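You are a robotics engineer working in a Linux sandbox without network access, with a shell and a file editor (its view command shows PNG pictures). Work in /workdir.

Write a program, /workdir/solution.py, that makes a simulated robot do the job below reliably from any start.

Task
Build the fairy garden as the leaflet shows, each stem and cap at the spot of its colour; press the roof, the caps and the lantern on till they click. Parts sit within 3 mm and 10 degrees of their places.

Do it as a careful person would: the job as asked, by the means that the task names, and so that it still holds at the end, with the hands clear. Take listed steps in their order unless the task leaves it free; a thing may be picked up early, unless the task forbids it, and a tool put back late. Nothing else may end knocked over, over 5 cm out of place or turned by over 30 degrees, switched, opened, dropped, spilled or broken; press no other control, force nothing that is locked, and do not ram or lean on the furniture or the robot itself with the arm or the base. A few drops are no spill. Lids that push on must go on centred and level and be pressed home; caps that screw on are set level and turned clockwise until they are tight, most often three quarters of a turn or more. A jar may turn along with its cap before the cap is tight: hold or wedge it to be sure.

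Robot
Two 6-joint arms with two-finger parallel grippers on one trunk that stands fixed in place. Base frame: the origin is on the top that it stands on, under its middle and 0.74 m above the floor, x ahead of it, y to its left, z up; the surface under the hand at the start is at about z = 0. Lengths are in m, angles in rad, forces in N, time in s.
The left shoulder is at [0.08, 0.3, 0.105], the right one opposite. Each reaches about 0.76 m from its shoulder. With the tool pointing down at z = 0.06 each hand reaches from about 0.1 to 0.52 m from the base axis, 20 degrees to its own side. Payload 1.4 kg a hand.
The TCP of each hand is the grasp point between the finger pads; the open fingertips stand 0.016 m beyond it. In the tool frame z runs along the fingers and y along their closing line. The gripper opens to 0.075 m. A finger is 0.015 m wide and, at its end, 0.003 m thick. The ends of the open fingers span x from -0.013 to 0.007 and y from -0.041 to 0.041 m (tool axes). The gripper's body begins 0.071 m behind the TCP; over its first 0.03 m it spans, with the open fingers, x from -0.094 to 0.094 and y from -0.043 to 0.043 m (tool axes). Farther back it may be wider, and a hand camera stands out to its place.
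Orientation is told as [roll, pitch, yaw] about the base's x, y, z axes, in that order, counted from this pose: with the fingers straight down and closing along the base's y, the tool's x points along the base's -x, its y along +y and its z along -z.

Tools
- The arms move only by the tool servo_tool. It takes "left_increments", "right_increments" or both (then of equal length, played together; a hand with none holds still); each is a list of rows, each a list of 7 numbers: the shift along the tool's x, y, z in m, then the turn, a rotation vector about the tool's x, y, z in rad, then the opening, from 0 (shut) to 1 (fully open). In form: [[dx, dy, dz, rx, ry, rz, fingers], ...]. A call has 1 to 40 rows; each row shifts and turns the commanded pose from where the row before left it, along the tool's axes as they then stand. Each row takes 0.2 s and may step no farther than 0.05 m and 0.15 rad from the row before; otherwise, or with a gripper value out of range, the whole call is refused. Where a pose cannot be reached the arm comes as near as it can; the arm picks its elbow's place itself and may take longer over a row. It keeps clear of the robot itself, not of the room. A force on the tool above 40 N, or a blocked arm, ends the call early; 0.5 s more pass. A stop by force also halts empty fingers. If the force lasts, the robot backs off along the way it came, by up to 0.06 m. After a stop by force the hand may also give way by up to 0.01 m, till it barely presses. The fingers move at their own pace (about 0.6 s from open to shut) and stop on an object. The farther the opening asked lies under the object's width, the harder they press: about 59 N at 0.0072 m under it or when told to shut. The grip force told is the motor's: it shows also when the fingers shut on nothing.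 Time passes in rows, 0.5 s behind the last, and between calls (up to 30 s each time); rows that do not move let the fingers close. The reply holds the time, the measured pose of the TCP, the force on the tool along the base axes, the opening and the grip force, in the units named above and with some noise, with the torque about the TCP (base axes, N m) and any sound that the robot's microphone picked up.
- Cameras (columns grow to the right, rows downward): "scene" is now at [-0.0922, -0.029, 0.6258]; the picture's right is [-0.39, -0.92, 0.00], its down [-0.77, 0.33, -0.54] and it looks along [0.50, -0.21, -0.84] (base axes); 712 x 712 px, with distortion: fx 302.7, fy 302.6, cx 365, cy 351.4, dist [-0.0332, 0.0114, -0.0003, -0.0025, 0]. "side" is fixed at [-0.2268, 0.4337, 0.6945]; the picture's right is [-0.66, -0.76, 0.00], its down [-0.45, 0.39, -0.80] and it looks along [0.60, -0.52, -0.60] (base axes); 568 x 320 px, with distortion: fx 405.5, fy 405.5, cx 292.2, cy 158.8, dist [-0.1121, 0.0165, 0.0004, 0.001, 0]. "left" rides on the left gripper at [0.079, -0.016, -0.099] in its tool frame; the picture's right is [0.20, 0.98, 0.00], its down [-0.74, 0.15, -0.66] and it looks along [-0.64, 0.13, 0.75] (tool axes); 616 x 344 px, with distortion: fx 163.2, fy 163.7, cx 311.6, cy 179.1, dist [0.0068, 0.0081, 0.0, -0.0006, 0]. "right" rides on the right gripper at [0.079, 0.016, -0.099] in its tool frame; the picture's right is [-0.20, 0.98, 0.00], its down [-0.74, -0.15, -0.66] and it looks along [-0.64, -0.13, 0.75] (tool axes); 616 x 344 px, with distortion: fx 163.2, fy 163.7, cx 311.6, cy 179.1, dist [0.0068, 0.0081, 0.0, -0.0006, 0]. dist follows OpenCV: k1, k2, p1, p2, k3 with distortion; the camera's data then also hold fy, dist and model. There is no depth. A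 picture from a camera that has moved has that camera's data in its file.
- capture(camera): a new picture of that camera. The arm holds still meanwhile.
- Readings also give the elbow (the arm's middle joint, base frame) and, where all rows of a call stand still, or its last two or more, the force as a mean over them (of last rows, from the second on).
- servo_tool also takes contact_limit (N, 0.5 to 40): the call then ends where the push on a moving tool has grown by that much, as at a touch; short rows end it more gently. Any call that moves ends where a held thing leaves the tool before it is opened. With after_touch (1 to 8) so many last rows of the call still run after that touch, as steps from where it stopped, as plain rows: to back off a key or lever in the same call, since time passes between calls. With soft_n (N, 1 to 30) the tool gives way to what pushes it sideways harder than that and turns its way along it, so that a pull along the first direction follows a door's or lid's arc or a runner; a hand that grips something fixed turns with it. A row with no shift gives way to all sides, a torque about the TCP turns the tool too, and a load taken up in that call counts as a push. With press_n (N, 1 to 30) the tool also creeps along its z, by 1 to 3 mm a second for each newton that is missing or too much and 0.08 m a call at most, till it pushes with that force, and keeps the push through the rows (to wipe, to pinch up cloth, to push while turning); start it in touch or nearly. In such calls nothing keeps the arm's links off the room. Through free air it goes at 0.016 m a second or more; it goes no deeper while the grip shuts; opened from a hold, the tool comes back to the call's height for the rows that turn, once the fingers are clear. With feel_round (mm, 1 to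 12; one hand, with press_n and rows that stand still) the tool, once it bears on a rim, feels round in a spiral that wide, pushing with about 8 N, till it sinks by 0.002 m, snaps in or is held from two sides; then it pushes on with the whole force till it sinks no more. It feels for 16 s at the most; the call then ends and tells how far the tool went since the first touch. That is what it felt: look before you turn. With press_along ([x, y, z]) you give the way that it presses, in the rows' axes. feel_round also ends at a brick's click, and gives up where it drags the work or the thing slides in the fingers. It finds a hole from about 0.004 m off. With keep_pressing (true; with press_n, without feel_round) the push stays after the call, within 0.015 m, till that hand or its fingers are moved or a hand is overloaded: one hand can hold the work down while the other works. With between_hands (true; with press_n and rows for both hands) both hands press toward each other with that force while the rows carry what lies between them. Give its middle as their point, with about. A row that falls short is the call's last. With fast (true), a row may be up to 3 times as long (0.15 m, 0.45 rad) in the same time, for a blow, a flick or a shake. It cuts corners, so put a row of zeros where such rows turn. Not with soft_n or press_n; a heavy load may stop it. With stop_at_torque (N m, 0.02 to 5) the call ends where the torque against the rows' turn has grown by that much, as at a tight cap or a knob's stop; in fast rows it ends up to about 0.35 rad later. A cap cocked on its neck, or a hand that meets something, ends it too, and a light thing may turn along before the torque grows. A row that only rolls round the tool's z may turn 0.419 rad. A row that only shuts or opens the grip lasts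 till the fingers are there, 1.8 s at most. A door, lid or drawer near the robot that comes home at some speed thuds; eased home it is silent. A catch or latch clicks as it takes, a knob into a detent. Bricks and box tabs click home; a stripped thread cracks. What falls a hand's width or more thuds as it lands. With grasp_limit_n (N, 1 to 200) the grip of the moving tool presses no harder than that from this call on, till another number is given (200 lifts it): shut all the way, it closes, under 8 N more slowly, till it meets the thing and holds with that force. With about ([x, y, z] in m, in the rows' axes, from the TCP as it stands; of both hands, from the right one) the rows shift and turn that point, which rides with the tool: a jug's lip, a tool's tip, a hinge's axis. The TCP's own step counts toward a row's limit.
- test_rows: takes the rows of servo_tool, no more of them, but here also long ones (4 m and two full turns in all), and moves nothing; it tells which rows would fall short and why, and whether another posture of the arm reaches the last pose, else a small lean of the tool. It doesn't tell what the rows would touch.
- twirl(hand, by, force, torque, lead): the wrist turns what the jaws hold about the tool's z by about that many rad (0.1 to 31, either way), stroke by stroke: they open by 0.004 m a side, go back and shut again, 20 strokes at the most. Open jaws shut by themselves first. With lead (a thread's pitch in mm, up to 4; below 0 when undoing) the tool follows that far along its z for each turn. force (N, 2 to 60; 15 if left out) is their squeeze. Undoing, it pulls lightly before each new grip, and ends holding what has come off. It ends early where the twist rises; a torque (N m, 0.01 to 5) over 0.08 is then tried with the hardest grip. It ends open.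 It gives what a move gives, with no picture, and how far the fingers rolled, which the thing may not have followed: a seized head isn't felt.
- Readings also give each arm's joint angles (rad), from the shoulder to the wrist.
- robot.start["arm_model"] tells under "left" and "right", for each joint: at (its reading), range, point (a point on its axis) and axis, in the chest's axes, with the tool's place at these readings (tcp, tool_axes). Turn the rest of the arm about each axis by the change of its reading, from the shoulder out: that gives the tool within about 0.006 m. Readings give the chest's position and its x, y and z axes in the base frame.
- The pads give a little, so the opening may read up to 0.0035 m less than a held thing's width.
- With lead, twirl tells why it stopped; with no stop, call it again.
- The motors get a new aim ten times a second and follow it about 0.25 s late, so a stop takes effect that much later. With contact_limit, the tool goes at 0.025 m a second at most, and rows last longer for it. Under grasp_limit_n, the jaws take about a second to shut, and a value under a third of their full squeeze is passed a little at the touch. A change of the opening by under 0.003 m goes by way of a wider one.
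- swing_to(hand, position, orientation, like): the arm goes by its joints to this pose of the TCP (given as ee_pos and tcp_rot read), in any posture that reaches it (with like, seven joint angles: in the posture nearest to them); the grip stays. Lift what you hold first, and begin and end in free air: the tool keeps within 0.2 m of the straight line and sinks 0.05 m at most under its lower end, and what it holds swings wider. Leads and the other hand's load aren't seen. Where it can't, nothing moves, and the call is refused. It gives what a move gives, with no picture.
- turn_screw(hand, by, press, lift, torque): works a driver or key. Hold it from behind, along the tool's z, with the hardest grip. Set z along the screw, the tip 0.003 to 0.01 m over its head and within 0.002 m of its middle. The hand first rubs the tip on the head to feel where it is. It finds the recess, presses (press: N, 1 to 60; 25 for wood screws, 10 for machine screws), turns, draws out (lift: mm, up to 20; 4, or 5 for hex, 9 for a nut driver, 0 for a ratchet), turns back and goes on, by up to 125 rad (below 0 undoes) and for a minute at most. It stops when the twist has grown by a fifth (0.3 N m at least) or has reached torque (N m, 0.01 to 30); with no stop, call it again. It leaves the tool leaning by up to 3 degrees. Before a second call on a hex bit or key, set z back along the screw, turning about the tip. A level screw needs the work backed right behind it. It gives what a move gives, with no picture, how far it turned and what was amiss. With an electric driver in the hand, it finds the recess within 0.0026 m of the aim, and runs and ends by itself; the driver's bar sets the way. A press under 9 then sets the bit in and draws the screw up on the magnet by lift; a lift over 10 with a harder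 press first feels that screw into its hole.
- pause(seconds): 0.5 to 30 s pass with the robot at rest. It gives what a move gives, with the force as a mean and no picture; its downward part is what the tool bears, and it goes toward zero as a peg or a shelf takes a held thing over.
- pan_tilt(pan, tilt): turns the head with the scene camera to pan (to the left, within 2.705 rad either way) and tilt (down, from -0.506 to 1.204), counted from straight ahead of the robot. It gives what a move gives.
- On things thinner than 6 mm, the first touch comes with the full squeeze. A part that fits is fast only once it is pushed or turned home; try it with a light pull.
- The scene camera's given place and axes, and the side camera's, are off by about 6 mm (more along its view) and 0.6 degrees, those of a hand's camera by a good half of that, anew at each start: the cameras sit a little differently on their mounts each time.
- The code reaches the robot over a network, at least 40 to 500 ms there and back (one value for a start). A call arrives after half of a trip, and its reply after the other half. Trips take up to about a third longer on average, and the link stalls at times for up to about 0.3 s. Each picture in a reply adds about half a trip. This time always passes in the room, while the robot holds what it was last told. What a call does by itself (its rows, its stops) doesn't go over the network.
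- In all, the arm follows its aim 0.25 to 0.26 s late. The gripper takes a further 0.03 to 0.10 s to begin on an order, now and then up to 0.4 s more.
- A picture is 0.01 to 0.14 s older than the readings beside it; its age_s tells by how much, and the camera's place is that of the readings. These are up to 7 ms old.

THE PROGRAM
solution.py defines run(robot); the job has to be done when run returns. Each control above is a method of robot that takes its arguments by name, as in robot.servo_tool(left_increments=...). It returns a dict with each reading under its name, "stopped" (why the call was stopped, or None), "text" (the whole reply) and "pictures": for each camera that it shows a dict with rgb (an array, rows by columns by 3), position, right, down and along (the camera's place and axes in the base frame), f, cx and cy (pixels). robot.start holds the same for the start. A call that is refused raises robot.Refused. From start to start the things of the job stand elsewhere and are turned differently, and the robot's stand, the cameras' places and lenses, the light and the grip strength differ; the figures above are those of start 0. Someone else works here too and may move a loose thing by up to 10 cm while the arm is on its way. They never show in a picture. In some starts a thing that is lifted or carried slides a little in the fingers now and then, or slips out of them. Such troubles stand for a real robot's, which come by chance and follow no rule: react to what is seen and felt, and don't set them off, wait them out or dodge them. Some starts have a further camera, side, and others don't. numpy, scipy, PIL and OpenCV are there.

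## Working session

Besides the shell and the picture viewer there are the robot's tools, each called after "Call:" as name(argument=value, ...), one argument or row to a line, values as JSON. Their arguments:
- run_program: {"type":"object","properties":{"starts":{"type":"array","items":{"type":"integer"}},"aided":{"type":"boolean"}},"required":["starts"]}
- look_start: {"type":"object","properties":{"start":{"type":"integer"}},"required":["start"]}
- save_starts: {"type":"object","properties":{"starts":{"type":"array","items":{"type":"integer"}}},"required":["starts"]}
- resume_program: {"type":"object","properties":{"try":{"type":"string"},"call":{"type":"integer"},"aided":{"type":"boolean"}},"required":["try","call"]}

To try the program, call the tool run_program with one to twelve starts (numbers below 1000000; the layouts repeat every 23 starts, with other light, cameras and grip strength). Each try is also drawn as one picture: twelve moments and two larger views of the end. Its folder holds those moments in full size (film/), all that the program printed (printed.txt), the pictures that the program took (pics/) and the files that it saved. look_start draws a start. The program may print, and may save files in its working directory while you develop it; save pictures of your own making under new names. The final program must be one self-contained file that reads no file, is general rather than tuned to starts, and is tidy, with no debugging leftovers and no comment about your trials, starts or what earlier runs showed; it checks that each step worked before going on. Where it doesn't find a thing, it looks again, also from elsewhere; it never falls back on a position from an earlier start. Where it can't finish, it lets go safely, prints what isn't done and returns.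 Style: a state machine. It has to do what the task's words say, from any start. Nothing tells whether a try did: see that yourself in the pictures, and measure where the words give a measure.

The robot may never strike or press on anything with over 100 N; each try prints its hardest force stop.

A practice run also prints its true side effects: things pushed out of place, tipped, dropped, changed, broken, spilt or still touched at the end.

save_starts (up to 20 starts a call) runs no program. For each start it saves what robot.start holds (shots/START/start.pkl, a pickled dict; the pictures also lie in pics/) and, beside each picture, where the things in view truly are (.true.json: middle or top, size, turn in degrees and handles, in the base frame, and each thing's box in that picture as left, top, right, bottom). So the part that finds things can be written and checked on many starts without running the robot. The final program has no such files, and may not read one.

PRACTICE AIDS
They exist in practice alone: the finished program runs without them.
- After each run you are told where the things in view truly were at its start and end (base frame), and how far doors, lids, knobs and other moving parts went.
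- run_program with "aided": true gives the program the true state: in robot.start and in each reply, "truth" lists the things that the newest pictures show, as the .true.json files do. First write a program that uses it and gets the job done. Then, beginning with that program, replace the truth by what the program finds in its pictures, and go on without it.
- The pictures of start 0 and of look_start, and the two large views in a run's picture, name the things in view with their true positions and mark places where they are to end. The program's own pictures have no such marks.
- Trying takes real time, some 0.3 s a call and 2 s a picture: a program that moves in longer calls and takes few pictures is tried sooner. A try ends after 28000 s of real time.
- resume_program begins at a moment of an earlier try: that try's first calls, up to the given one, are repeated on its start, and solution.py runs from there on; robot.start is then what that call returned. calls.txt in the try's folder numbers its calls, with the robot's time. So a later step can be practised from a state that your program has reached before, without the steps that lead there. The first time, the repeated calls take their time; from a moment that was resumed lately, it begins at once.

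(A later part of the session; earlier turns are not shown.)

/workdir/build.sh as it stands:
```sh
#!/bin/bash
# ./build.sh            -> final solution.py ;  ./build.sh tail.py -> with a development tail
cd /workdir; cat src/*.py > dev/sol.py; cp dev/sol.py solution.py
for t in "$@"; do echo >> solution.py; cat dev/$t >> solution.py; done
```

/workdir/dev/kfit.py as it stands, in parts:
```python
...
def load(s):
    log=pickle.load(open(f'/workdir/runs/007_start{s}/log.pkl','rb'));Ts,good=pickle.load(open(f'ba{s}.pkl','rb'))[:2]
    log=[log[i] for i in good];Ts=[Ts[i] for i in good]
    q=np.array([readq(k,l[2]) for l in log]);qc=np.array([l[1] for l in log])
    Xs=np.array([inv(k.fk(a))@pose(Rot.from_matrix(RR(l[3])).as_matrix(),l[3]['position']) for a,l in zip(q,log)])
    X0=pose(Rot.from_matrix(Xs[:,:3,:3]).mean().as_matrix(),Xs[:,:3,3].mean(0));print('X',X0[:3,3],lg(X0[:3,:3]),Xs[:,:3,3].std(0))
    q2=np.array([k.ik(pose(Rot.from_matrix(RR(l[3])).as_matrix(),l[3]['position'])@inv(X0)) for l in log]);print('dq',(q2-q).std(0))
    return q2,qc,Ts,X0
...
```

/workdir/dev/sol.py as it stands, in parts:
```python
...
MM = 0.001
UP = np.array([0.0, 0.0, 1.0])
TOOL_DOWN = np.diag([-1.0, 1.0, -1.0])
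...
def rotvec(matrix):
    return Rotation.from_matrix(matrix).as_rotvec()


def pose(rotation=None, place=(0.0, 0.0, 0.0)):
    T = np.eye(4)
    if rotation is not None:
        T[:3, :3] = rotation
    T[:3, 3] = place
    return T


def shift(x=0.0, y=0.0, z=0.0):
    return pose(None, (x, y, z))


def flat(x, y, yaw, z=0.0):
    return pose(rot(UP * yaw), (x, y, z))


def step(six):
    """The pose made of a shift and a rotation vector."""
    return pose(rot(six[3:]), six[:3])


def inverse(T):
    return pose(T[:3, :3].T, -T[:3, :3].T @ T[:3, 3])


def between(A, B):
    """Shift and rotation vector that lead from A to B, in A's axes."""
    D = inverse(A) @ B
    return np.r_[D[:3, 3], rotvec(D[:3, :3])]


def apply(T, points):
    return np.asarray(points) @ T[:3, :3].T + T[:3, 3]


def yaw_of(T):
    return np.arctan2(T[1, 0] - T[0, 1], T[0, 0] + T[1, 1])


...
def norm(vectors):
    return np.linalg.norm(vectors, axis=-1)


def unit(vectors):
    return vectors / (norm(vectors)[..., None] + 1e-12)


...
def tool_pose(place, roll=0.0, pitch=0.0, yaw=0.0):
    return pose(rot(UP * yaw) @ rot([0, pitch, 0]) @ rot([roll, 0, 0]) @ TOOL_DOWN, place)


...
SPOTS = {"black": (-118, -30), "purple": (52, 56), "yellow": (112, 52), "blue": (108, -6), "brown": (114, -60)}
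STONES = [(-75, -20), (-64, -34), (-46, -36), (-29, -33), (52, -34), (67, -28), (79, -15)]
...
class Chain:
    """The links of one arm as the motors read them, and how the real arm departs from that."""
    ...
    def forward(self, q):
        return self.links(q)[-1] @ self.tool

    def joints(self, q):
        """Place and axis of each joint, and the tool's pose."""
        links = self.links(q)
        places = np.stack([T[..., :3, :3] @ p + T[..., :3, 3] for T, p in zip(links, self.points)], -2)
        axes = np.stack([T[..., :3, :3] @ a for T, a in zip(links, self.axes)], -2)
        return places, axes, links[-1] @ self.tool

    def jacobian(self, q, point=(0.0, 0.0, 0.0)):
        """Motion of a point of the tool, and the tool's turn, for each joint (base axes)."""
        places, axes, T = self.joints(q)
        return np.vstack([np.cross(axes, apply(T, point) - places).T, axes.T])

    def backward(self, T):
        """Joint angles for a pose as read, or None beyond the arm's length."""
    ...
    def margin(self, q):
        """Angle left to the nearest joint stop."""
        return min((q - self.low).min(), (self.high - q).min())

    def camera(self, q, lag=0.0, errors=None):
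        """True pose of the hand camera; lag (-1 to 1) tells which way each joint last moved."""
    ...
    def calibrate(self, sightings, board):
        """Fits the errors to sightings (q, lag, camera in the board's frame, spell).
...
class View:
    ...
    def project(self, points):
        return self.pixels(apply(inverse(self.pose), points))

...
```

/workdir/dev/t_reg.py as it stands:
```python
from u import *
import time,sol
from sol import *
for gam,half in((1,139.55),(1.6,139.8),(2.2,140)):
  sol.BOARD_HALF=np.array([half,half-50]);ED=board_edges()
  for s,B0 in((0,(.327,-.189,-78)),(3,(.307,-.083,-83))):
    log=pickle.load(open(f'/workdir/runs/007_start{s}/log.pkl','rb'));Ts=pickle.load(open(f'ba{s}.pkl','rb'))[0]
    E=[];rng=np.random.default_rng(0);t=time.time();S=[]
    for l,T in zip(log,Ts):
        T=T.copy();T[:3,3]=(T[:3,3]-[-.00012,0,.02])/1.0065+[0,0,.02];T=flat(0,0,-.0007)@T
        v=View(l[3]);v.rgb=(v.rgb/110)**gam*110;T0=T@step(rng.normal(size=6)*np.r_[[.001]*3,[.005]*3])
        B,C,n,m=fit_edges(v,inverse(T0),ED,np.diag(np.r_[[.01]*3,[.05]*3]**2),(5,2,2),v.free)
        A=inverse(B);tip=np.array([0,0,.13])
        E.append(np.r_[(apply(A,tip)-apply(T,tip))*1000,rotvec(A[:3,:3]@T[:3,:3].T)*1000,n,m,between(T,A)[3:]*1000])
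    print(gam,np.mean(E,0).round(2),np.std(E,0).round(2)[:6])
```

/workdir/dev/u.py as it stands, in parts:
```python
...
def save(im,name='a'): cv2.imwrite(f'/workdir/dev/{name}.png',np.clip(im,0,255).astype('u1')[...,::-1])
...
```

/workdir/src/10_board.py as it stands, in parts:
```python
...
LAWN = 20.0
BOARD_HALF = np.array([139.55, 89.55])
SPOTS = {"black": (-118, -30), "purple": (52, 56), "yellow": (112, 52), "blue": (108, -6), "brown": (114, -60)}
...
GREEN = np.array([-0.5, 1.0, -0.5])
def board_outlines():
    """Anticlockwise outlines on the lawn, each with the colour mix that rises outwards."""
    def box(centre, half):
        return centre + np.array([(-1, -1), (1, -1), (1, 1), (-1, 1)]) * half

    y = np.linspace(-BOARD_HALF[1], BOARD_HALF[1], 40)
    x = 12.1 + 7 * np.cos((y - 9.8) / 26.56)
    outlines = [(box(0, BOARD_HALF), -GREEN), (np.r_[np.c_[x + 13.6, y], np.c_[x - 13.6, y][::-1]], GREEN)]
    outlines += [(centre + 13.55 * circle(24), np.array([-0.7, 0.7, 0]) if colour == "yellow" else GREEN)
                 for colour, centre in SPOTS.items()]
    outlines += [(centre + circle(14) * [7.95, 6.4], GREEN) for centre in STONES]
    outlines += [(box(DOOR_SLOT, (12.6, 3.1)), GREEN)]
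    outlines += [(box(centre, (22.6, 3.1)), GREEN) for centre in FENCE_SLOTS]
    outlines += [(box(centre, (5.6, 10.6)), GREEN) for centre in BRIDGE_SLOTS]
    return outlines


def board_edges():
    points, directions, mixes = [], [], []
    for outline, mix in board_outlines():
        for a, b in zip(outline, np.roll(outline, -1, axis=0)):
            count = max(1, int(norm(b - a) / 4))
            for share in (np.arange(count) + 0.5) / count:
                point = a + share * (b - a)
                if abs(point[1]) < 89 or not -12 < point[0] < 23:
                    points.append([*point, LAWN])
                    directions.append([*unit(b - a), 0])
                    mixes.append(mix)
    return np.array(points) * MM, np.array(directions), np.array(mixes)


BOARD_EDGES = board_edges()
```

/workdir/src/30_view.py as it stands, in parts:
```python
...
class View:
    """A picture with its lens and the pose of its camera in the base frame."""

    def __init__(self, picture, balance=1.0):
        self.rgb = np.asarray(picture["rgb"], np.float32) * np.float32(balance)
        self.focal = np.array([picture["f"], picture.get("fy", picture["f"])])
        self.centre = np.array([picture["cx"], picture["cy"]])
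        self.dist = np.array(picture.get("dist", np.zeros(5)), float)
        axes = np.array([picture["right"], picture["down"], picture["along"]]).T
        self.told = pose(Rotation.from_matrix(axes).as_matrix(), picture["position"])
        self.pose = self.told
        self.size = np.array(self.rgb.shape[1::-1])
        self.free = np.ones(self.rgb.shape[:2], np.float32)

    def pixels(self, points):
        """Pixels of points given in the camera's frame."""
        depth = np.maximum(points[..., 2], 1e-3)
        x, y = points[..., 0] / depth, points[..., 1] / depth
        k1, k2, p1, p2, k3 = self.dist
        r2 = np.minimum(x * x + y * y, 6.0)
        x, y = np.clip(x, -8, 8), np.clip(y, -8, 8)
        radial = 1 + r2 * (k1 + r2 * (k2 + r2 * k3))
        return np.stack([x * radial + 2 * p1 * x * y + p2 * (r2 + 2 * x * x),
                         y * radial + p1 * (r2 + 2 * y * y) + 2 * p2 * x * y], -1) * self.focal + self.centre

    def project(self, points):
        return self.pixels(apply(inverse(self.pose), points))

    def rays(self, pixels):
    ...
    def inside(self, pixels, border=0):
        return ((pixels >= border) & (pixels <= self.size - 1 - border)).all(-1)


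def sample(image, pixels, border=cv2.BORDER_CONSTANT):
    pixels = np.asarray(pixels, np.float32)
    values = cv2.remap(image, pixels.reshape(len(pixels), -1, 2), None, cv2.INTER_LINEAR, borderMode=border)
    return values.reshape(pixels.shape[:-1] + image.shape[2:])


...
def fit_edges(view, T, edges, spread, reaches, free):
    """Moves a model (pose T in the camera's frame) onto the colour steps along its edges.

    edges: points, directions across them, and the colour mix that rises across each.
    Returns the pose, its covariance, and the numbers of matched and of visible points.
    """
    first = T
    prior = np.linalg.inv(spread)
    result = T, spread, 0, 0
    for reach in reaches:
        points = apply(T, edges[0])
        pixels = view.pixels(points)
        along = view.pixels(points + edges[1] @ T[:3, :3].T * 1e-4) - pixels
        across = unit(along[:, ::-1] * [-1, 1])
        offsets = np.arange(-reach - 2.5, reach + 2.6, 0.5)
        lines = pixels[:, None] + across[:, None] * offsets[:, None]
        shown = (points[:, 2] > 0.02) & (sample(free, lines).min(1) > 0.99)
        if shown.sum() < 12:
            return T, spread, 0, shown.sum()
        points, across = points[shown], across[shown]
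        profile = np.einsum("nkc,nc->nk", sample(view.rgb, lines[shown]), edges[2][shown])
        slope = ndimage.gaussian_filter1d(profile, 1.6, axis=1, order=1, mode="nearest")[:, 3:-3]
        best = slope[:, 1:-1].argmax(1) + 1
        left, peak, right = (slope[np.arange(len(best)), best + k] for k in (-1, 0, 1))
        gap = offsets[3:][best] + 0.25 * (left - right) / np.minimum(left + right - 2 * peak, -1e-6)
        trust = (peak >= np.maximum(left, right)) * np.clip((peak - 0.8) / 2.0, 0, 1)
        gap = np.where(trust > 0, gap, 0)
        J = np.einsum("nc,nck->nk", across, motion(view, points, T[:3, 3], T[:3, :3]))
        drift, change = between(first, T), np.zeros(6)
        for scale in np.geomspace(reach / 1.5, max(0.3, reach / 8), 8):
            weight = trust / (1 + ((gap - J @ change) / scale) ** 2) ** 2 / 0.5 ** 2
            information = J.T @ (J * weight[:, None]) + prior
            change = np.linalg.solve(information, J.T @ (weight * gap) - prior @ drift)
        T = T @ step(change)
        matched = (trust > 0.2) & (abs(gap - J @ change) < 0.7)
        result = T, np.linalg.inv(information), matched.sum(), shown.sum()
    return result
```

View /workdir/dev/a.png

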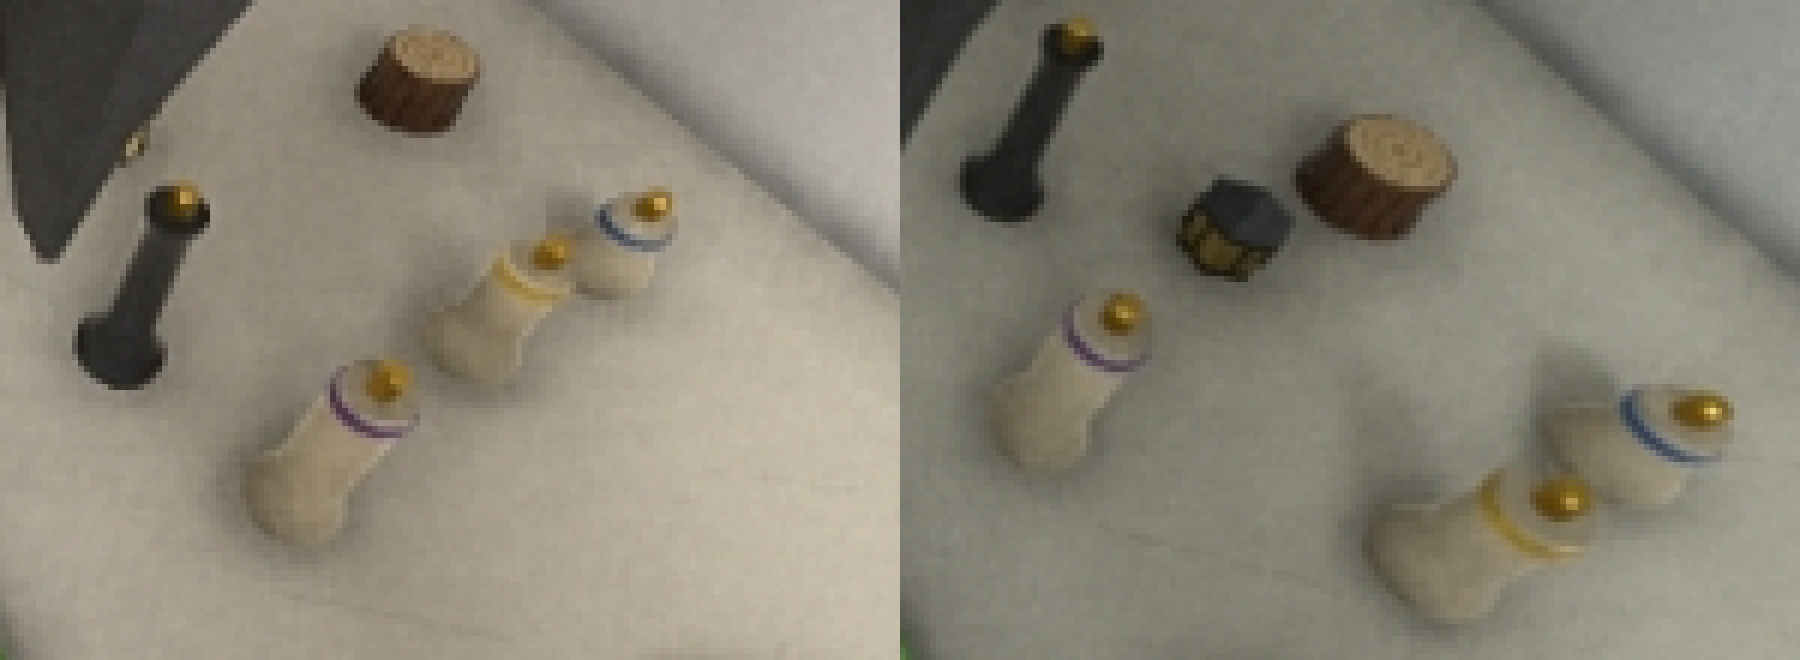

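```bash
cd /workdir
python3 - <<'E'
import re
s=open('src/30_view.py').read()
s=s.replace('''    def __init__(self, picture, balance=1.0):
        self.rgb = np.asarray(picture["rgb"], np.float32) * np.float32(balance)
''','''    def __init__(self, picture, white=None):
        self.rgb = (np.asarray(picture["rgb"], np.float32) / 255) ** 2.2
''').replace('''        self.free = np.ones(self.rgb.shape[:2], np.float32)
''','''        self.free = np.ones(self.rgb.shape[:2], np.float32)
        self.white = self.table_colour(white)
        self.rgb /= self.white

    def table_colour(self, fallback):
        x, y = np.mgrid[0.0:0.5:0.008, -0.5:0.3:0.008].reshape(2, -1)
        points = apply(inverse(self.pose), np.c_[x, y, 0 * x])
        pixels = self.pixels(points)
        pixels = pixels[self.inside(pixels) & (points[:, 2] > 0.03)].astype(int)
        colours = self.rgb[pixels[:, 1], pixels[:, 0]]
        colours = colours[(colours.min(1) > 0.55 * colours.max(1)) & (colours.min(1) > 0.08)]
        if len(colours) < 40:
            return np.percentile(self.rgb, 80, axis=(0, 1)).astype(np.float32) if fallback is None else fallback
        level = colours.mean(1, keepdims=True)
        return (np.median(colours / level, axis=0) * np.percentile(level, 70)).astype(np.float32)
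''').replace('"""A picture with its lens and the pose of its camera in the base frame."""','"""A picture in linear light, scaled so that the table is white, with its lens and pose."""').replace("np.clip((peak - 0.8) / 2.0, 0, 1)","np.clip((peak - 0.005) / 0.01, 0, 1)")
open('src/30_view.py','w').write(s)
s=open('src/10_board.py').read().replace("[139.55, 89.55]","[140.0, 90.0]");open('src/10_board.py','w').write(s)
E
cat > src/50_arm.py <<'E'
# ---------------------------------------------------------------- moving a soft arm

FULL_OPENING = 0.075


class Arm:
    """Drives one arm by joint angles, making up for the friction in its joints."""

    DRAG = np.array([0.006, 0.017, 0.012, 0.010, 0.014, 0.014])
    STICK = np.array([0.009, 0.022, 0.020, 0.018, 0.019, 0.018])
    DROOP = np.array([0.0, 0.004, 0.002, 0.0, 0.0, 0.0])
    PLAY = 0.0015

    def __init__(self, robot, side):
        self.robot, self.side = robot, side
        self.chain = Chain(side, robot.start["arm_model"][side]["range"])
        self.q, self.lag = None, np.zeros(6)
        self.read(robot.start)
        self.aim = None
        self.grip = FULL_OPENING
        view = View(robot.start["pictures"][side])
        self.white = view.white
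        self.chain.mount = inverse(self.chain.forward(self.q)) @ view.told
        self.hand = inverse(self.chain.mount)

    def read(self, reply):
        """Takes in a reply; the joint angles are sharpened by the finer reading of the tool's pose."""
        q = np.delete(reply[self.side + "_joint angles"], 2)
        told = tool_pose(reply[self.side + "_ee_pos"], *reply[self.side + "_tcp_rot"])
        T = self.chain.forward(q)
        weights = np.array([6, 6, 6, 1, 1, 1])
        gap = np.r_[told[:3, 3] - T[:3, 3], rotvec(told[:3, :3] @ T[:3, :3].T)] * weights
        J = self.chain.jacobian(q) * weights[:, None]
        self.moved_to(q + np.linalg.solve(J.T @ J + np.eye(6), J.T @ gap))
        self.opening = reply[self.side + "_opening"]
        self.force = np.array(reply[self.side + "_contact_force"])
        self.reply = reply

    def moved_to(self, q):
        if self.q is not None:
            self.lag = np.clip(self.lag + (q - self.q) / self.PLAY, -1, 1)
        self.q = q

    def tool(self, q=None):
        """Where the fingers truly are, now or at the joint angles q."""
        return (self.chain.camera(self.q, self.lag) if q is None else self.chain.camera(q)) @ self.hand

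    def solve(self, T):
        """Joint angles that truly bring the fingers to T, or None."""
        q = self.chain.backward(T)
        for _ in range(3):
            if q is not None:
                q = self.chain.backward(T @ inverse(self.tool(q)) @ self.chain.forward(q))
        return q

    def anchor(self):
        """Gives the arm a known aim where it stands, since rows count from the last aim."""
        q = np.clip(self.q - self.DROOP, self.chain.low + 0.03, self.chain.high - 0.03)
        T = self.chain.forward(q)
        angles = Rotation.from_matrix(T[:3, :3] @ TOOL_DOWN).as_euler("xyz")
        self.read(self.robot.swing_to(hand=self.side, position=T[:3, 3].tolist(), orientation=angles.tolist(),
                                      like=np.insert(q, 2, 0).tolist()))
        self.aim = T

    def send(self, aims, **options):
        """Plays joint aims, one a row. Returns why it stopped early, or None."""
        if self.aim is None:
            self.anchor()
        rows = []
        for q in aims:
            T = self.chain.forward(np.clip(q - self.DROOP, self.chain.low + 0.01, self.chain.high - 0.01))
            whole = between(self.aim, T)
            for left in range(int(max(norm(whole[:3]) / 0.049, norm(whole[3:]) / 0.148)) + 1, 0, -1):
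                row = between(self.aim, T) / left
                rows.append(row.tolist() + [float(np.clip(self.grip / FULL_OPENING, 0, 1))])
                self.aim = self.aim @ step(row)
            self.aim = T
        for first in range(0, len(rows), 40):
            self.read(self.robot.servo_tool(**{self.side + "_increments": rows[first:first + 40]}, **options))
            if self.reply["stopped"] or "out of reach" in self.reply["text"]:
                self.aim = None
                return self.reply["stopped"] or "out of reach"
        return None

    def follow(self, path, **options):
        """Runs through joint angles, each joint's aim leading it by its friction."""
        aims, last, lead = [], self.q, np.zeros(6)
        for q in path:
            lead = np.clip(lead + (q - last) / 0.004, -1, 1)
            aims.append(q + lead * self.DRAG)
            last = q
        if len(path) > 3:
            self.moved_to(path[-3])
        return self.send(aims + [aims[-1], aims[-1], last], **options)

    def line(self, T, pace=0.02, start=None):
        """Joint angles along the straight way to T, or None where the arm can't follow it."""
        first = self.tool() if start is None else start
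        whole = between(first, T)
        count = int(max(norm(whole[:3]) / pace, norm(whole[3:]) / 0.12)) + 1
        path = [self.solve(first @ step(whole * (i + 1) / count)) for i in range(count)]
        return None if any(q is None or self.chain.margin(q) < 0.02 for q in path) else path

    def sweep(self, goal, start=None):
        """Joint angles along the straight way in joint space."""
        start = self.q if start is None else start
        tools = self.chain.forward(np.linspace(start, goal, 9))
        steps = np.array([between(a, b) for a, b in zip(tools, tools[1:])])
        count = int(8 * max(norm(steps[:, :3]).max() / 0.04, norm(steps[:, 3:]).max() / 0.13)) + 1
        return list(np.linspace(start, goal, count + 1)[1:])

    def settle(self, T, tolerance, point=(0.0, 0.0, 0.0), rounds=8, depth=1.0):
        """Nudges the joints by short pulses until a point of the tool is where T puts it."""
        extra = np.zeros((2, 6))
        weights = np.r_[1, 1, depth, [0.035] * 3]
        for turn in range(rounds + 1):
            now = self.tool()
            gap = np.r_[apply(T, point) - apply(now, point), rotvec(T[:3, :3] @ now[:3, :3].T)] * weights
            if norm(gap) < tolerance or turn == rounds:
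                break
            J = self.chain.jacobian(self.q, point) * weights[:, None]
            used, wanted = [], np.zeros(6)
            while len(used) < 6 and norm(gap - J @ wanted) > 0.5 * tolerance:
                trials = [used + [j] for j in range(6) if j not in used]
                fits = [np.linalg.lstsq(J[:, trial], gap, rcond=None)[0] for trial in trials]
                best = np.argmin([norm(gap - J[:, trial] @ fit) for trial, fit in zip(trials, fits)])
                used = trials[best]
                wanted[used] = fits[best]
            way = np.sign(wanted)
            wanted += abs(way) * (way - self.lag) * self.PLAY
            index = (way > 0).astype(int), np.arange(6)
            before = self.q
            size = abs(wanted)
            pulse = before + way * (np.minimum(self.STICK + 1.2 * size, self.STICK + 0.002 + size) + extra[index])
            if self.send([pulse, pulse, before + wanted]):
                return False
            extra[index] += np.clip(0.6 * (size - way * (self.q - before)), -0.004, 0.004)
        return norm(gap) < tolerance

    def set_grip(self, opening, **options):
        self.grip = opening
        return self.send([self.q, self.q], **options)

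    def picture(self):
        view = View(self.robot.capture(camera=self.side)["pictures"][self.side], self.white)
        self.white = view.white
        self.moved_to(self.chain.backward(view.told @ inverse(self.chain.mount)))
        view.pose = self.chain.camera(self.q, self.lag)
        return view


E
cat > src/40_findboard.py <<'E'
def plan_view(view, frame, xs, ys, z, image):
    """An image of the view, redrawn on the grid xs (rows) by ys (columns) of a level plane in a frame."""
    grid = np.stack(np.broadcast_arrays(xs[:, None], ys[None], z), -1)
    points = apply(inverse(view.pose) @ frame, grid)
    return sample(image, np.where(points[..., 2:] > 0.02, view.pixels(points), -9))


def lawn_share(rgb):
    red, green, blue = cv2.split(rgb)
    return np.clip((green - np.maximum(red, blue)) / (green + 0.03) * 4 - 0.6, 0, 1)


def search_board(view, guess, reach, turns):
    """The board's pose on the table near a guess, by its pattern of green, and how well that fits."""
    cell, rim = 2.0, 14
    half = ((BOARD_HALF + rim) / cell).astype(int)
    lawn = np.zeros(2 * half + 1, np.float32)
    for i, (outline, _) in enumerate(board_outlines()):
        cv2.fillPoly(lawn, [((outline / cell + half)[:, ::-1] * 16).astype(np.int32)], float(i == 0), shift=4)
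    lawn = np.where(lawn > 0.5, 0.5, -1.0).astype(np.float32)
    pad = int(reach / MM / cell)
    xs, ys = (np.arange(-n - pad, n + pad + 1) * cell * MM for n in half)
    image = np.dstack([(2 * lawn_share(view.rgb) - 1) * view.free, view.free])
    best = (-np.inf, guess, 0.0)
    for turn in turns:
        frame = guess @ flat(0, 0, turn)
        green, shown = cv2.split(plan_view(view, frame, xs, ys, LAWN * MM, image))
        scores = cv2.matchTemplate(green, lawn, cv2.TM_CCORR)
        i, j = np.unravel_index(scores.argmax(), scores.shape)
        if scores[i, j] > best[0]:
            most = (shown[i:i + len(lawn), j:j + lawn.shape[1]] * abs(lawn)).sum()
            best = scores[i, j], frame @ shift((i - pad) * cell * MM, (j - pad) * cell * MM), scores[i, j] / (most + 50)
    return best[1:]


E
./build.sh; cd dev; sed -i 's/^for gam,half.*/for gam,half in((1,140),(1,139.9)):/; s/v.rgb=(v.rgb\/110)\*\*gam\*110;//' t_reg.py; python3 t_reg.py
cat > t_cal.py <<'E'
from u import *
import time
from sol import *
for s,B0 in((0,(.327,-.189,-78)),(3,(.307,-.083,-83))):
    log=pickle.load(open(f'/workdir/runs/007_start{s}/log.pkl','rb'))
    class R: pass
    r=R();r.start=start(s);a=Arm(r,'right');B=flat(B0[0],B0[1],np.radians(B0[2]));S=[]
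    v=View(r.start['pictures']['scene']);t=time.time();Bs,sc=search_board(v,flat(.3,-.25,-np.pi/2),.25,np.radians(np.arange(-30,31,2)));print(between(B,Bs),sc,time.time()-t)
    for i,l in enumerate(log):
        a.read(l[2]);r.capture=lambda camera:{'pictures':{camera:l[3]}};v=a.picture()
        B1,sc=search_board(v,B,.03,np.radians([-4,-2,0,2,4])) if i<10 else (B,0)
        T,C,n,m=fit_edges(v,inverse(v.pose)@B1,BOARD_EDGES,np.diag(np.r_[[.01]*3,[.05]*3]**2),(8,4,2,2),v.free)
        S.append((a.q,a.lag,inverse(T),0))
        if i<10: t=time.time();e=a.chain.calibrate(S,B);B2=a.chain.camera(a.q,a.lag)@T;B=flat(*B2[:2,3],yaw_of(B2))
    print(e,time.time()-t,(a.chain.errors*1000).round(1))
    E=np.array([between(B,a.chain.camera(q,l)@inverse(T)) for q,l,T,_ in S[10:]])*1000;print(E.mean(0),E.std(0))
    a.chain.calibrate(S,B);print((a.chain.errors*1000).round(1))
    E=np.array([between(B,a.chain.camera(q,l)@inverse(T)) for q,l,T,_ in S[10:]])*1000;print(E.mean(0),E.std(0))
E
python3 t_cal.py
```

```text
1 [  0.08   0.51  -0.08  -3.97  -0.14  -0.68 358.47 416.44   4.17  -1.87  -0.89] [0.34 0.36 0.34 3.15 3.02 0.82]
1 [ -0.1    0.32   0.06  -2.64  -1.87  -0.69 347.55 395.02   3.12  -1.85  -1.01] [0.31 0.3  0.39 3.14 2.84 1.09]
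1 [  0.11   0.54  -0.19  -4.11  -0.1   -0.66 357.04 415.07   4.42  -1.87  -0.93] [0.36 0.39 0.34 3.3  3.09 0.86]
1 [ -0.08   0.36  -0.08  -2.79  -1.86  -0.68 346.55 393.77   3.32  -1.79  -0.96] [0.32 0.32 0.39 3.08 2.77 1.09]
[-0.0079  0.0069  0.      0.      0.     -0.    ] 0.7594696 0.3818213939666748
[0.7934 0.506  0.7378 0.4724 0.9342 0.4768 0.8826 0.4252 0.5611 0.7015] 0.44839024543762207 [ -0.    0.1  -0.7  -2.7 -12.5   0.1  20.4  -5.  -35.7  -4.6  28.6  -0.9  -0.2   2.    7.8   0.2   1.4   1.1   1.3   2.    1.4   0.9   2.1  -7.7   2.6  -2.4   1.4]
[ 1.6455  0.0922 -0.1485 -2.0583 -3.9264 -2.9308] [0.7273 0.6963 0.3472 3.7872 3.8221 2.1924]
[ -0.1   0.2   0.5   0.2 -16.9   0.2  17.4  -3.7 -40.4  -4.7  30.   -0.5   0.2   4.6  12.4   0.7   0.2   0.9   1.5   2.1   1.9   1.3   1.   -6.7   9.2  -3.4   0.4]
[ 0.6128 -0.0125  0.0154 -0.2132  0.1434 -3.8428] [0.5552 0.3709 0.3124 2.538  2.2075 2.5098]
[ 0.0005 -0.0042  0.      0.      0.      0.0175] 0.75729644 0.3333709239959717
[1.0686 0.6023 0.7879 0.5384 0.6664 0.4153 0.2787 0.7741 0.6224 0.5092] 0.43265485763549805 [ -0.1   0.   -2.3  -6.5 -12.7   0.1  14.3  -4.5   2.2  20.4   4.4  -0.1  -0.6   1.5   9.7   0.2   1.1   1.1   1.1   2.4   0.8   0.4   2.    0.9   0.5   0.3   0.7]
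[ 0.7154 -0.4719 -0.0557 -1.7363 -2.7845 -1.8486] [0.96   0.7907 0.3331 3.9097 3.1298 3.1832]
[  0.1   0.1  -1.   -5.2 -11.5   0.1   3.4  -1.5  -1.7  20.6   5.9   0.8  -0.4   7.8  10.9   0.8   0.6   0.4   1.2   2.3   1.3   0.5   0.2   1.9   3.6  -2.1  -1.2]
[ 0.4058 -0.4355 -0.0061 -0.3434 -0.212  -3.7871] [0.6282 0.6354 0.3277 2.9026 2.2768 3.0374]
```

```bash
cd /workdir/dev; cat > t_reg2.py <<'E'
from u import *
import time,sol
from sol import *
P,D,Mx=BOARD_EDGES;p=P*1000
cls=np.full(len(P),'slot',object)
cls[abs(abs(p[:,0]-12.1-7*np.cos((p[:,1]-9.8)/26.56))-13.6)<.3]='stream'
for c in STONES: cls[norm((p[:,:2]-c)/[7.95,6.4])<1.02]='stone'
for k,c in SPOTS.items(): cls[norm(p[:,:2]-c)<13.7]=k
cls[p[:,1]>89.9]='far';cls[p[:,1]<-89.9]='near';cls[p[:,0]>139.9]='right';cls[p[:,0]<-139.9]='left'
s=0
log=pickle.load(open(f'/workdir/runs/007_start{s}/log.pkl','rb'));Ts=pickle.load(open(f'ba{s}.pkl','rb'))[0]
for gam,lum in((1,0),(1.6,0),(2.2,0),(1,1),(1.6,1),(2.2,1)):
    G=[]
    for l,T in zip(log,Ts):
        T=T.copy();T[:3,3]=(T[:3,3]-[-.00012,0,.02])/1.0065+[0,0,.02];T=flat(0,0,-.0007)@T
        v=View(l[3]);v.pose=T;px=v.project(P);al=v.project(P+D*1e-4)-px;ac=unit(al[:,::-1]*[-1,1]);off=np.arange(-4.5,4.6,.5)
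        L=px[:,None]+ac[:,None]*off[:,None];pr=np.einsum('nkc,nc->nk',sample(v.rgb**(gam/2.2),L),Mx*(1-lum)+lum*np.array([.3,.6,.1]))
        sl=ndimage.gaussian_filter1d(pr,1.6,axis=1,order=1,mode='nearest')[:,3:-3]
        if lum: sl=abs(sl)
        b=sl[:,1:-1].argmax(1)+1;a,c,d=(sl[np.arange(len(b)),b+k] for k in(-1,0,1));g=off[3:][b]+.25*(a-d)/np.minimum(a+d-2*c,-1e-6)
        g[(sample(v.free,L).min(1)<.99)|(abs(g)>1.5)]=np.nan;G.append(g)
    G=np.array(G);print(gam,lum,' '.join('%s %.2f/%.2f'%(k,np.nanmedian(G[:,cls==k]),1.48*np.nanmedian(abs(G[:,cls==k]-np.nanmedian(G[:,cls==k])))) for k in sorted(set(cls))))
im=log[42][3]['rgb'][::-1,::-1][190:300,330:480];y=cv2.cvtColor(np.ascontiguousarray(im),cv2.COLOR_RGB2YCrCb).astype(float)
save(grid([cv2.resize(np.dstack([a]*3),None,fx=4,fy=4,interpolation=0) for a in(y[...,0]*1.5,(y[...,1]-128)*4+128,(y[...,2]-128)*4+128)],3))
E
python3 t_reg2.py
```

```text
1 0 black 0.11/0.15 blue 0.09/0.13 brown 0.03/0.16 far -0.45/0.16 left -0.16/0.15 near -0.32/0.18 purple 0.07/0.15 right -0.53/0.22 slot -0.05/0.26 stone -0.09/0.20 stream 0.08/0.21 yellow 0.09/0.17
1.6 0 black 0.32/0.17 blue -0.08/0.13 brown 0.15/0.18 far -0.23/0.23 left 0.01/0.16 near -0.16/0.23 purple 0.06/0.15 right -0.37/0.28 slot 0.15/0.25 stone -0.11/0.31 stream -0.04/0.25 yellow -0.19/0.17
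2.2 0 black 0.42/0.17 blue -0.20/0.15 brown 0.23/0.20 far 0.16/0.38 left 0.28/0.29 near 0.03/0.33 purple 0.06/0.16 right -0.06/0.47 slot 0.25/0.28 stone -0.13/0.59 stream -0.25/0.34 yellow -0.40/0.16
1 1 black 0.14/0.15 blue -0.02/0.34 brown 0.04/0.23 far -0.27/0.22 left -0.16/0.20 near -0.30/0.30 purple -0.04/0.32 right -0.37/0.29 slot -0.01/0.26 stone -0.74/0.37 stream 0.07/0.35 yellow 0.14/0.17
1.6 1 black 0.20/0.16 blue 0.09/0.38 brown 0.10/0.24 far -0.24/0.22 left -0.13/0.19 near -0.28/0.30 purple 0.08/0.34 right -0.34/0.29 slot 0.06/0.28 stone -0.77/0.36 stream 0.03/0.37 yellow 0.11/0.17
2.2 1 black 0.27/0.19 blue 0.21/0.41 brown 0.16/0.26 far -0.20/0.21 left -0.11/0.19 near -0.25/0.30 purple 0.21/0.37 right -0.32/0.29 slot 0.13/0.30 stone -0.79/0.36 stream 0.01/0.40 yellow 0.07/0.16
```

View /workdir/dev/a.png

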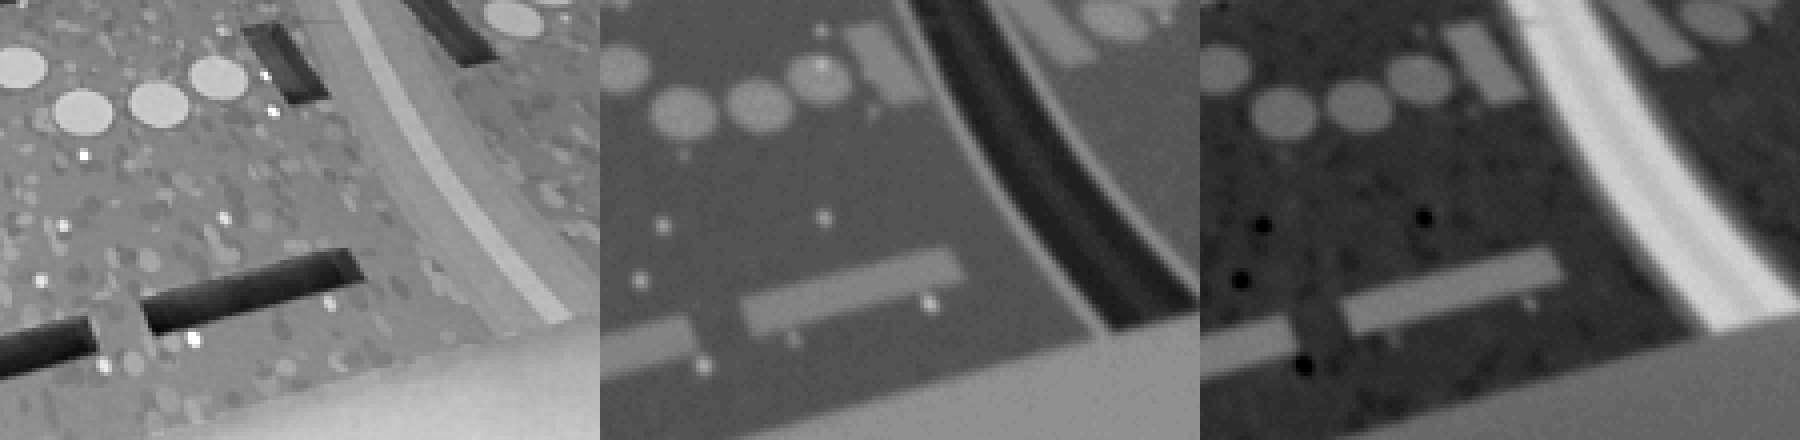

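```bash
cd /workdir
python3 - <<'E'
s=open('src/30_view.py').read()
s=s.replace('(np.asarray(picture["rgb"], np.float32) / 255) ** 2.2','np.asarray(picture["rgb"], np.float32) / 255').replace("0.55 * colours.max(1)) & (colours.min(1) > 0.08)","0.76 * colours.max(1)) & (colours.min(1) > 0.32)").replace("A picture in linear light, scaled","A picture, scaled")
s=s.replace('''    edges: points, directions across them, and the colour mix that rises across each.
''','''    edges: points, their directions, the colour mix that rises across each, and the outline that it
    belongs to (an outline may look a little swollen as a whole).
''').replace('''    prior = np.linalg.inv(spread)
    result''','''    swell = np.eye(edges[3].max() + 1)[edges[3]]
    prior = np.eye(6 + swell.shape[1]) / 0.25 ** 2
    prior[:6, :6] = np.linalg.inv(spread)
    result''').replace('''        drift, change = between(first, T), np.zeros(6)
''','''        J = np.c_[J, swell[shown]]
        drift, change = np.r_[between(first, T), swell[0] * 0], np.zeros(len(prior))
''').replace("T = T @ step(change)","T = T @ step(change[:6])").replace("np.linalg.inv(information), matched","np.linalg.inv(information)[:6, :6], matched")
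open('src/30_view.py','w').write(s)
s=open('src/10_board.py').read().replace("(box(0, BOARD_HALF), -GREEN)","(box(0, BOARD_HALF - 0.4), -GREEN)")
s=s.replace('''    points, directions, mixes = [], [], []
    for outline, mix in board_outlines():
        for a, b in zip(outline, np.roll(outline, -1, axis=0)):''','''    points, directions, mixes, groups = [], [], [], []
    for number, (outline, mix) in enumerate(board_outlines()):
        for side, (a, b) in enumerate(zip(outline, np.roll(outline, -1, axis=0))):''').replace('''                    mixes.append(mix)
''','''                    mixes.append(mix)
                    groups.append(number + 3 if number else side)
''').replace("np.array(mixes)\n","np.array(mixes), np.array(groups)\n")
open('src/10_board.py','w').write(s)
s=open('src/40_findboard.py').read().replace("/ (green + 0.03) * 4 - 0.6","/ (green + 0.05) * 8 - 0.5");open('src/40_findboard.py','w').write(s)
E
./build.sh; cd dev; sed -i 's/^for gam,half.*/for gam,half in((1,140),):/' t_reg.py; python3 t_reg.py; python3 t_cal.py
cat > show.py <<'E'
import pickle,time
def run(robot):
    log=[];R=Arm(robot,'right');L=Arm(robot,'left')
    tr={}
    def note(r):
        for t in r.get('truth',[]): tr.setdefault((t['name'],tuple(t['size']),tuple(t['centre']) if 'fence' in t['name'] else 0),t)
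    note(robot.start)
    t=[t for t in tr.values() if t['name']=='garden base'][0];B=flat(*t['centre'][:2],np.radians(t['yaw']));st={'B':B}
    cap=robot.capture
    class Rb:
        def __getattr__(s,n): return getattr(robot,n)
        def capture(s,camera):
            r=cap(camera=camera);st['pic']=r['pictures'][camera]
            if st.get('note',1): note(r)
            return r
    R.robot=L.robot=Rb();S={R:[],L:[]};Bs={R:B,L:B}
    def look(a,tag,cal=False):
        v=a.picture()
        if cal:
            B1,sc=search_board(v,Bs[a],.03,np.radians([-4,-2,0,2,4]))
            T,C,n,m=fit_edges(v,inverse(v.pose)@B1,BOARD_EDGES,np.diag(np.r_[[.01]*3,[.05]*3]**2),(8,4,2,2),v.free)
            S[a].append((a.q,a.lag,inverse(T),0));a.chain.calibrate(S[a],B);B2=a.chain.camera(a.q,a.lag)@T;Bs[a]=flat(*B2[:2,3],yaw_of(B2))
            a.hand=inverse(a.chain.mount@step(a.chain.errors[21:]))
        log.append(dict(tag=tag,side=a.side,pic=st['pic'],q=a.q,lag=a.lag,qR=R.q,lagR=R.lag,opening=R.opening,ownopening=a.opening,B=Bs[a],cam=a.chain.camera(a.q,a.lag),tool=R.tool()))
    def go(a,T):
        q=a.solve(T)
        if q is None or a.chain.margin(q)<.02: print('unreachable',a.side,T[:3,3],q);return False
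        s=a.follow(a.sweep(q))
        if s: print('stop',s)
        return True
    for x,y,z,r,p,w in[(0,.02,.15,0,0,0),(.1,.03,.12,.2,-.3,.7),(.08,.0,.11,-.2,.1,-.7),(-.08,.04,.13,.25,-.4,-.5),(-.1,0,.11,-.2,.15,.9),(0,.07,.1,-.25,-.3,.2),(0,-.03,.09,0,0,0)]:
        go(R,tool_pose(apply(B,[x,y,z]),r,p,w));look(R,'cal',True)
    go(R,tool_pose([.38,-.55,.13],0,0,-.6));look(R,'survey')
    go(R,tool_pose([.45,-.55,.12],0,-.2,-.9));look(R,'survey')
    go(R,tool_pose([.02,-.55,.10],0,0.2,-1.9))
    for o in(.075,.06,.045,.03,.015,.005,0):
        R.set_grip(o);look(R,'fingers')
    st['note']=0
    pickle.dump((log,tr),open('log.pkl','wb'))
    todo=[t for t in tr.values() if t['name']!='garden base']
    fs=sorted([t for t in todo if 'fence' in t['name']],key=lambda t:t['centre'][0]);todo=[t for t in todo if t not in fs[:2]]
    z=unit(np.array([.3,-1,0]));x=np.cross(z,UP);Lt=pose(np.c_[x,np.cross(z,x),z],[.30,-.10,.19])
    L.grip=0;go(L,tool_pose([.3,.25,.25],0,-.9,-.3));go(L,shift(0,.05,.05)@Lt);go(L,Lt)
    P=apply(Lt,[.062,-.014,-.03]);print(P)
    for t in todo:
        n=t['name'];h=t['foot_top_z'][1];c=apply(Bs[R]@inverse(B),t['centre']);w=t['size'][0];yaw=np.radians(t['yaw']+90)
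        az=np.arctan2(c[1]+.3,c[0]-.06);pitch=-.35 if norm(c[:2]-[.06,-.3])>.43 else 0
        gz=max(h-.006,.02)
        if 'fence' in n or 'door' in n: gz=h+.001
        elif 'bridge' in n: gz=.024;yaw-=np.pi/2;w=.02
        else: yaw=az*.8
        if 'roof' in n: gz=.058;w=.02
        if 'tea' in n: gz=.021
        if 'stem' in n or 'lamp' in n: gz=h-.008
        G=tool_pose([c[0],c[1],gz],0,pitch,yaw);R.grip=min(.075,w+.018)
        up=tool_pose([c[0],c[1],.125],0,pitch,yaw)
        if not go(R,up): continue
        look(R,'above '+n);R.follow(R.line(shift(0,0,.03)@G));R.settle(shift(0,0,.03)@G,.002);look(R,'near '+n)
        R.follow(R.line(G,.008));ok=R.settle(G,.001);look(R,'at '+n);R.set_grip(0,grasp_limit_n=25);look(R,'held '+n)
        print(n,ok,between(G,R.tool()).round(4),R.opening)
        held=inverse(R.tool())@shift(*c)
        R.follow(R.line(up));go(R,tool_pose([.25,-.3,.15],0,-.3,0))
        for dz,pp,w2 in((0,-.35,1.4),(.012,-1.05,1.4)):
            T=tool_pose([0,0,0],0,pp+pitch*.8*(pp<-1),w2);T=shift(*(P+[0,0,dz]-apply(T@held,[0,0,0])+(z*.04 if 'roof' in n else z*.012 if 'storey' in n else 0)))@T
            if go(R,T): look(L,'show '+n)
        go(R,tool_pose([.25,-.3,.15],0,-.3,0))
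        go(R,tool_pose([.33,-.3,gz+.04],0,pitch,0));look(R,'over '+n);go(R,tool_pose([.33,-.3,.14],0,pitch,0))
        go(R,up);R.follow(R.line(shift(0,0,.012)@G));R.settle(shift(0,0,.012)@G,.001);R.follow(R.line(G,.004));R.set_grip(min(.075,w+.018));R.follow(R.line(up))
        pickle.dump((log,tr),open('log.pkl','wb'))
E
cd ..; ./build.sh show.py; cd dev; python3 - <<'E'
from u import *
from sol import *
class R: pass
r=R();r.start=start(19);a=Arm(r,'right');L=Arm(r,'left')
z=unit(np.array([.3,-1,0]));x=np.cross(z,UP);Lt=pose(np.c_[x,np.cross(z,x),z],[.30,-.10,.19]);P=apply(Lt,[.062,-.014,-.03]);print(L.solve(Lt),P,L.solve(tool_pose([.3,.25,.25],0,-.9,-.3)))
for p in(-.35,-1.05,-1.3): print(a.solve(tool_pose(P+[0,0,.02],0,p,1.4)))
E
```

```text
1 [ -0.11  -0.01   0.02   0.28  -0.96  -0.03 392.51 415.38  -0.57  -0.73  -0.75] [0.11 0.12 0.18 1.37 0.9  0.44]
1 [ -0.12  -0.05   0.08   0.67  -1.04   0.04 371.68 394.32  -0.99  -0.62  -0.84] [0.1  0.15 0.18 1.71 0.74 0.47]
[-0.0079  0.0069  0.      0.      0.     -0.    ] 0.7503529 0.3216063976287842
[0.7289 0.6376 0.6578 0.3342 0.6218 0.5339 0.7062 0.3834 0.5553 0.5106] 0.4158017635345459 [ -0.1   0.1  -3.1  -0.2 -14.8   0.1   9.2  -3.1 -34.5  -4.9  30.7   0.6  -0.3   1.5   6.4  -0.    1.4   0.9   1.1   2.    1.4   1.5   2.5  -8.5   1.4  -3.8   0. ]
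[ 1.1393  0.3303  0.0645 -2.262  -1.7835 -1.5951] [0.6987 0.4716 0.3261 2.5174 1.6823 2.0218]
[ -0.    0.3  -3.6   1.4 -17.2   0.4   3.6  -3.1 -33.2  -3.1  30.8   1.4  -0.6   2.9   9.    0.2   0.5   0.8   1.3   1.7   1.3   1.2   1.8  -8.2   5.   -3.    1. ]
[ 0.8796 -0.0847  0.0361 -0.0867 -0.0071 -1.3607] [0.5716 0.3463 0.1795 1.393  1.2015 2.0917]
[ 0.0005 -0.0042  0.      0.      0.      0.0175] 0.7547439 0.33157896995544434
[0.9164 0.4786 0.4887 0.674  0.3688 0.3653 0.4068 0.8411 0.411  0.4625] 0.3993091583251953 [ -0.1  -0.1  -4.8  -2.8 -13.8   0.    5.9   1.1   0.5  20.4   6.8   0.9  -0.7   0.3   5.6  -0.1   1.1   1.3   1.2   2.1   0.8   1.    2.8  -0.4  -3.4  -1.7  -1. ]
[ 0.7063 -0.1046  0.0066 -0.7588 -2.3881 -0.4614] [1.0204 0.673  0.2874 2.1881 1.8205 2.6559]
[  0.2   0.3  -3.4   0.9 -14.6   0.1  -0.7   2.7  -0.   21.7   6.6   2.   -0.9   6.   10.    0.3   0.9   0.5   1.    2.4   1.2   0.7   0.5   0.5  -1.9  -2.5  -1.6]
[ 0.7634 -0.6568  0.0287  0.0968 -0.3146 -0.4837] [0.6695 0.5954 0.245  1.8174 1.373  2.4833]
[ 0.7719  0.1928  2.38   -1.002   1.0634  1.5708] [ 0.232  -0.0891  0.204 ] [ 0.1375 -0.6405  1.967   0.9216  1.4437 -0.1016]
[ 0.857  -0.0612  1.476   1.4239  1.3927 -0.5158]
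[ 0.539  -0.5708  2.1145  0.7489  0.8527 -0.525 ]
[ 0.4152 -0.7227  2.3702  0.3885  0.6388 -0.3831]
```

```bash
cd /workdir && python3 - <<'E'
s=open('dev/show.py').read()
s=s.replace("L.grip=0;go(L,tool_pose([.3,.25,.25],0,-.9,-.3));go(L,shift(0,.05,.05)@Lt);go(L,Lt)","L.grip=0;away=shift(.06,.3,.06)@flat(0,0,1.0)@shift(-.06,-.3)@Lt;go(L,tool_pose([.35,.29,.27],0,-.9,0));go(L,away)")
s=s.replace("        for dz,pp,w2 in","        go(L,Lt)\n        for dz,pp,w2 in").replace("        go(R,tool_pose([.33,-.3,gz+.04]","        go(L,away)\n        go(R,tool_pose([.33,-.3,gz+.04]")
open('dev/show.py','w').write(s)
E
./build.sh show.py
```

```text
(no output)
```

Call:
run_program(
  starts=[19],
  aided=true,
)

```text
start 19: the program ran to its end; ended at 702 s after 367 calls; force stops 0; side effects: none; picture: runs/009_start19/film.png
truly, at the start (base frame, m): garden base middle [0.331, -0.288, 0.015], turned -106.0 degrees; electric tea light middle [0.086, -0.152, 0.017], turned -90.0 degrees; lower storey middle [0.291, -0.085, 0.023], turned -90.0 degrees; upper storey middle [0.369, -0.084, 0.019], turned -91.0 degrees; chimney pot middle [0.492, -0.094, 0.01], turned -90.0 degrees; cottage door middle [0.224, -0.003, 0.025], turned -85.0 degrees; picket fence middle [0.264, 0.001, 0.021], turned -85.0 degrees; picket fence middle [0.303, 0.004, 0.021], turned -85.0 degrees; picket fence middle [0.343, 0.007, 0.021], turned -85.0 degrees; tall stem middle [0.391, -0.481, 0.03], turned -102.0 degrees; medium stem middle [0.392, -0.527, 0.023], turned -62.0 degrees; short stem middle [0.25, -0.484, 0.016], turned -129.0 degrees; lamp post middle [0.466, -0.485, 0.033], turned -67.0 degrees; tree stump middle [0.518, -0.607, 0.01], turned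 -93.0 degrees; little bridge middle [0.156, -0.477, 0.016], turned -72.0 degrees; cottage roof middle [0.432, 0.003, 0.032], turned -89.0 degrees
truly, at the end (base frame, m): garden base middle [0.331, -0.288, 0.015], turned -106.0 degrees; electric tea light middle [0.088, -0.153, 0.017], turned -91.0 degrees; lower storey middle [0.293, -0.084, 0.023], turned -89.0 degrees; upper storey middle [0.37, -0.085, 0.019], turned -90.0 degrees; chimney pot middle [0.493, -0.096, 0.01], turned -92.0 degrees; cottage door middle [0.224, -0.003, 0.025], turned -85.0 degrees; picket fence middle [0.264, 0.0, 0.021], turned -85.0 degrees; picket fence middle [0.303, 0.004, 0.021], turned -85.0 degrees; picket fence middle [0.343, 0.007, 0.021], turned -85.0 degrees; tall stem middle [0.391, -0.482, 0.03], turned -101.0 degrees; medium stem middle [0.392, -0.527, 0.023], turned -62.0 degrees; short stem middle [0.25, -0.485, 0.016], turned -139.0 degrees; lamp post middle [0.466, -0.488, 0.033], turned -66.0 degrees; tree stump middle [0.518, -0.607, 0.01], turned -93.0 degrees; little bridge middle [0.155, -0.477, 0.016], turned -71.0 degrees; cottage roof middle [0.434, 0.0, 0.032], turned -89.0 degrees
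unreachable right [ 0.38 -0.55  0.13] [-0.66003992  0.82236645  0.63564889  1.64918431  1.54097006 -0.06858419]
stop stopped in row 6 (right hand): the arm was blocked; the commanded pose is now the measured one
[ 0.23199433 -0.08908078  0.204     ]
electric tea light True [-0.     -0.0008  0.0001  0.0015  0.0017  0.0025] 0.0333
lower storey True [ 0.0004  0.0002 -0.0006 -0.0003  0.0065 -0.0024] 0.053
upper storey True [ 0.0009 -0.0001  0.0002 -0.0027 -0.0005  0.0021] 0.0486
chimney pot False [ 0.0011 -0.0004  0.001  -0.0022  0.0073 -0.0004] 0.0187
cottage door True [-0.0007  0.0001  0.0003  0.0045  0.0113 -0.0003] 0.0252
unreachable right [0.33908466 0.00336402 0.125     ] [0.75666049 0.76228655 0.76027424 1.58271317 1.52806431 0.66080123]
tall stem True [ 0.0002  0.0002  0.0004 -0.0001  0.003  -0.004 ] 0.0156
unreachable right [ 0.38062372 -0.5312681   0.125     ] [-0.61561946  0.72808982  0.82270304  1.55651125  1.54059791 -0.12425808]
short stem True [-0.0005  0.0003 -0.0003  0.0008  0.0011 -0.004 ] 0.0223
lamp post True [ 0.0001  0.0014  0.0007 -0.0015  0.0034 -0.0046] 0.0241
unreachable right [ 0.50549441 -0.61301962  0.125     ] None
little bridge True [-0.0001 -0.0006  0.0005 -0.0021  0.0084  0.0007] 0.0218
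cottage roof True [ 0.0008  0.0002  0.0004 -0.0023  0.0038  0.0024] 0.0224
```

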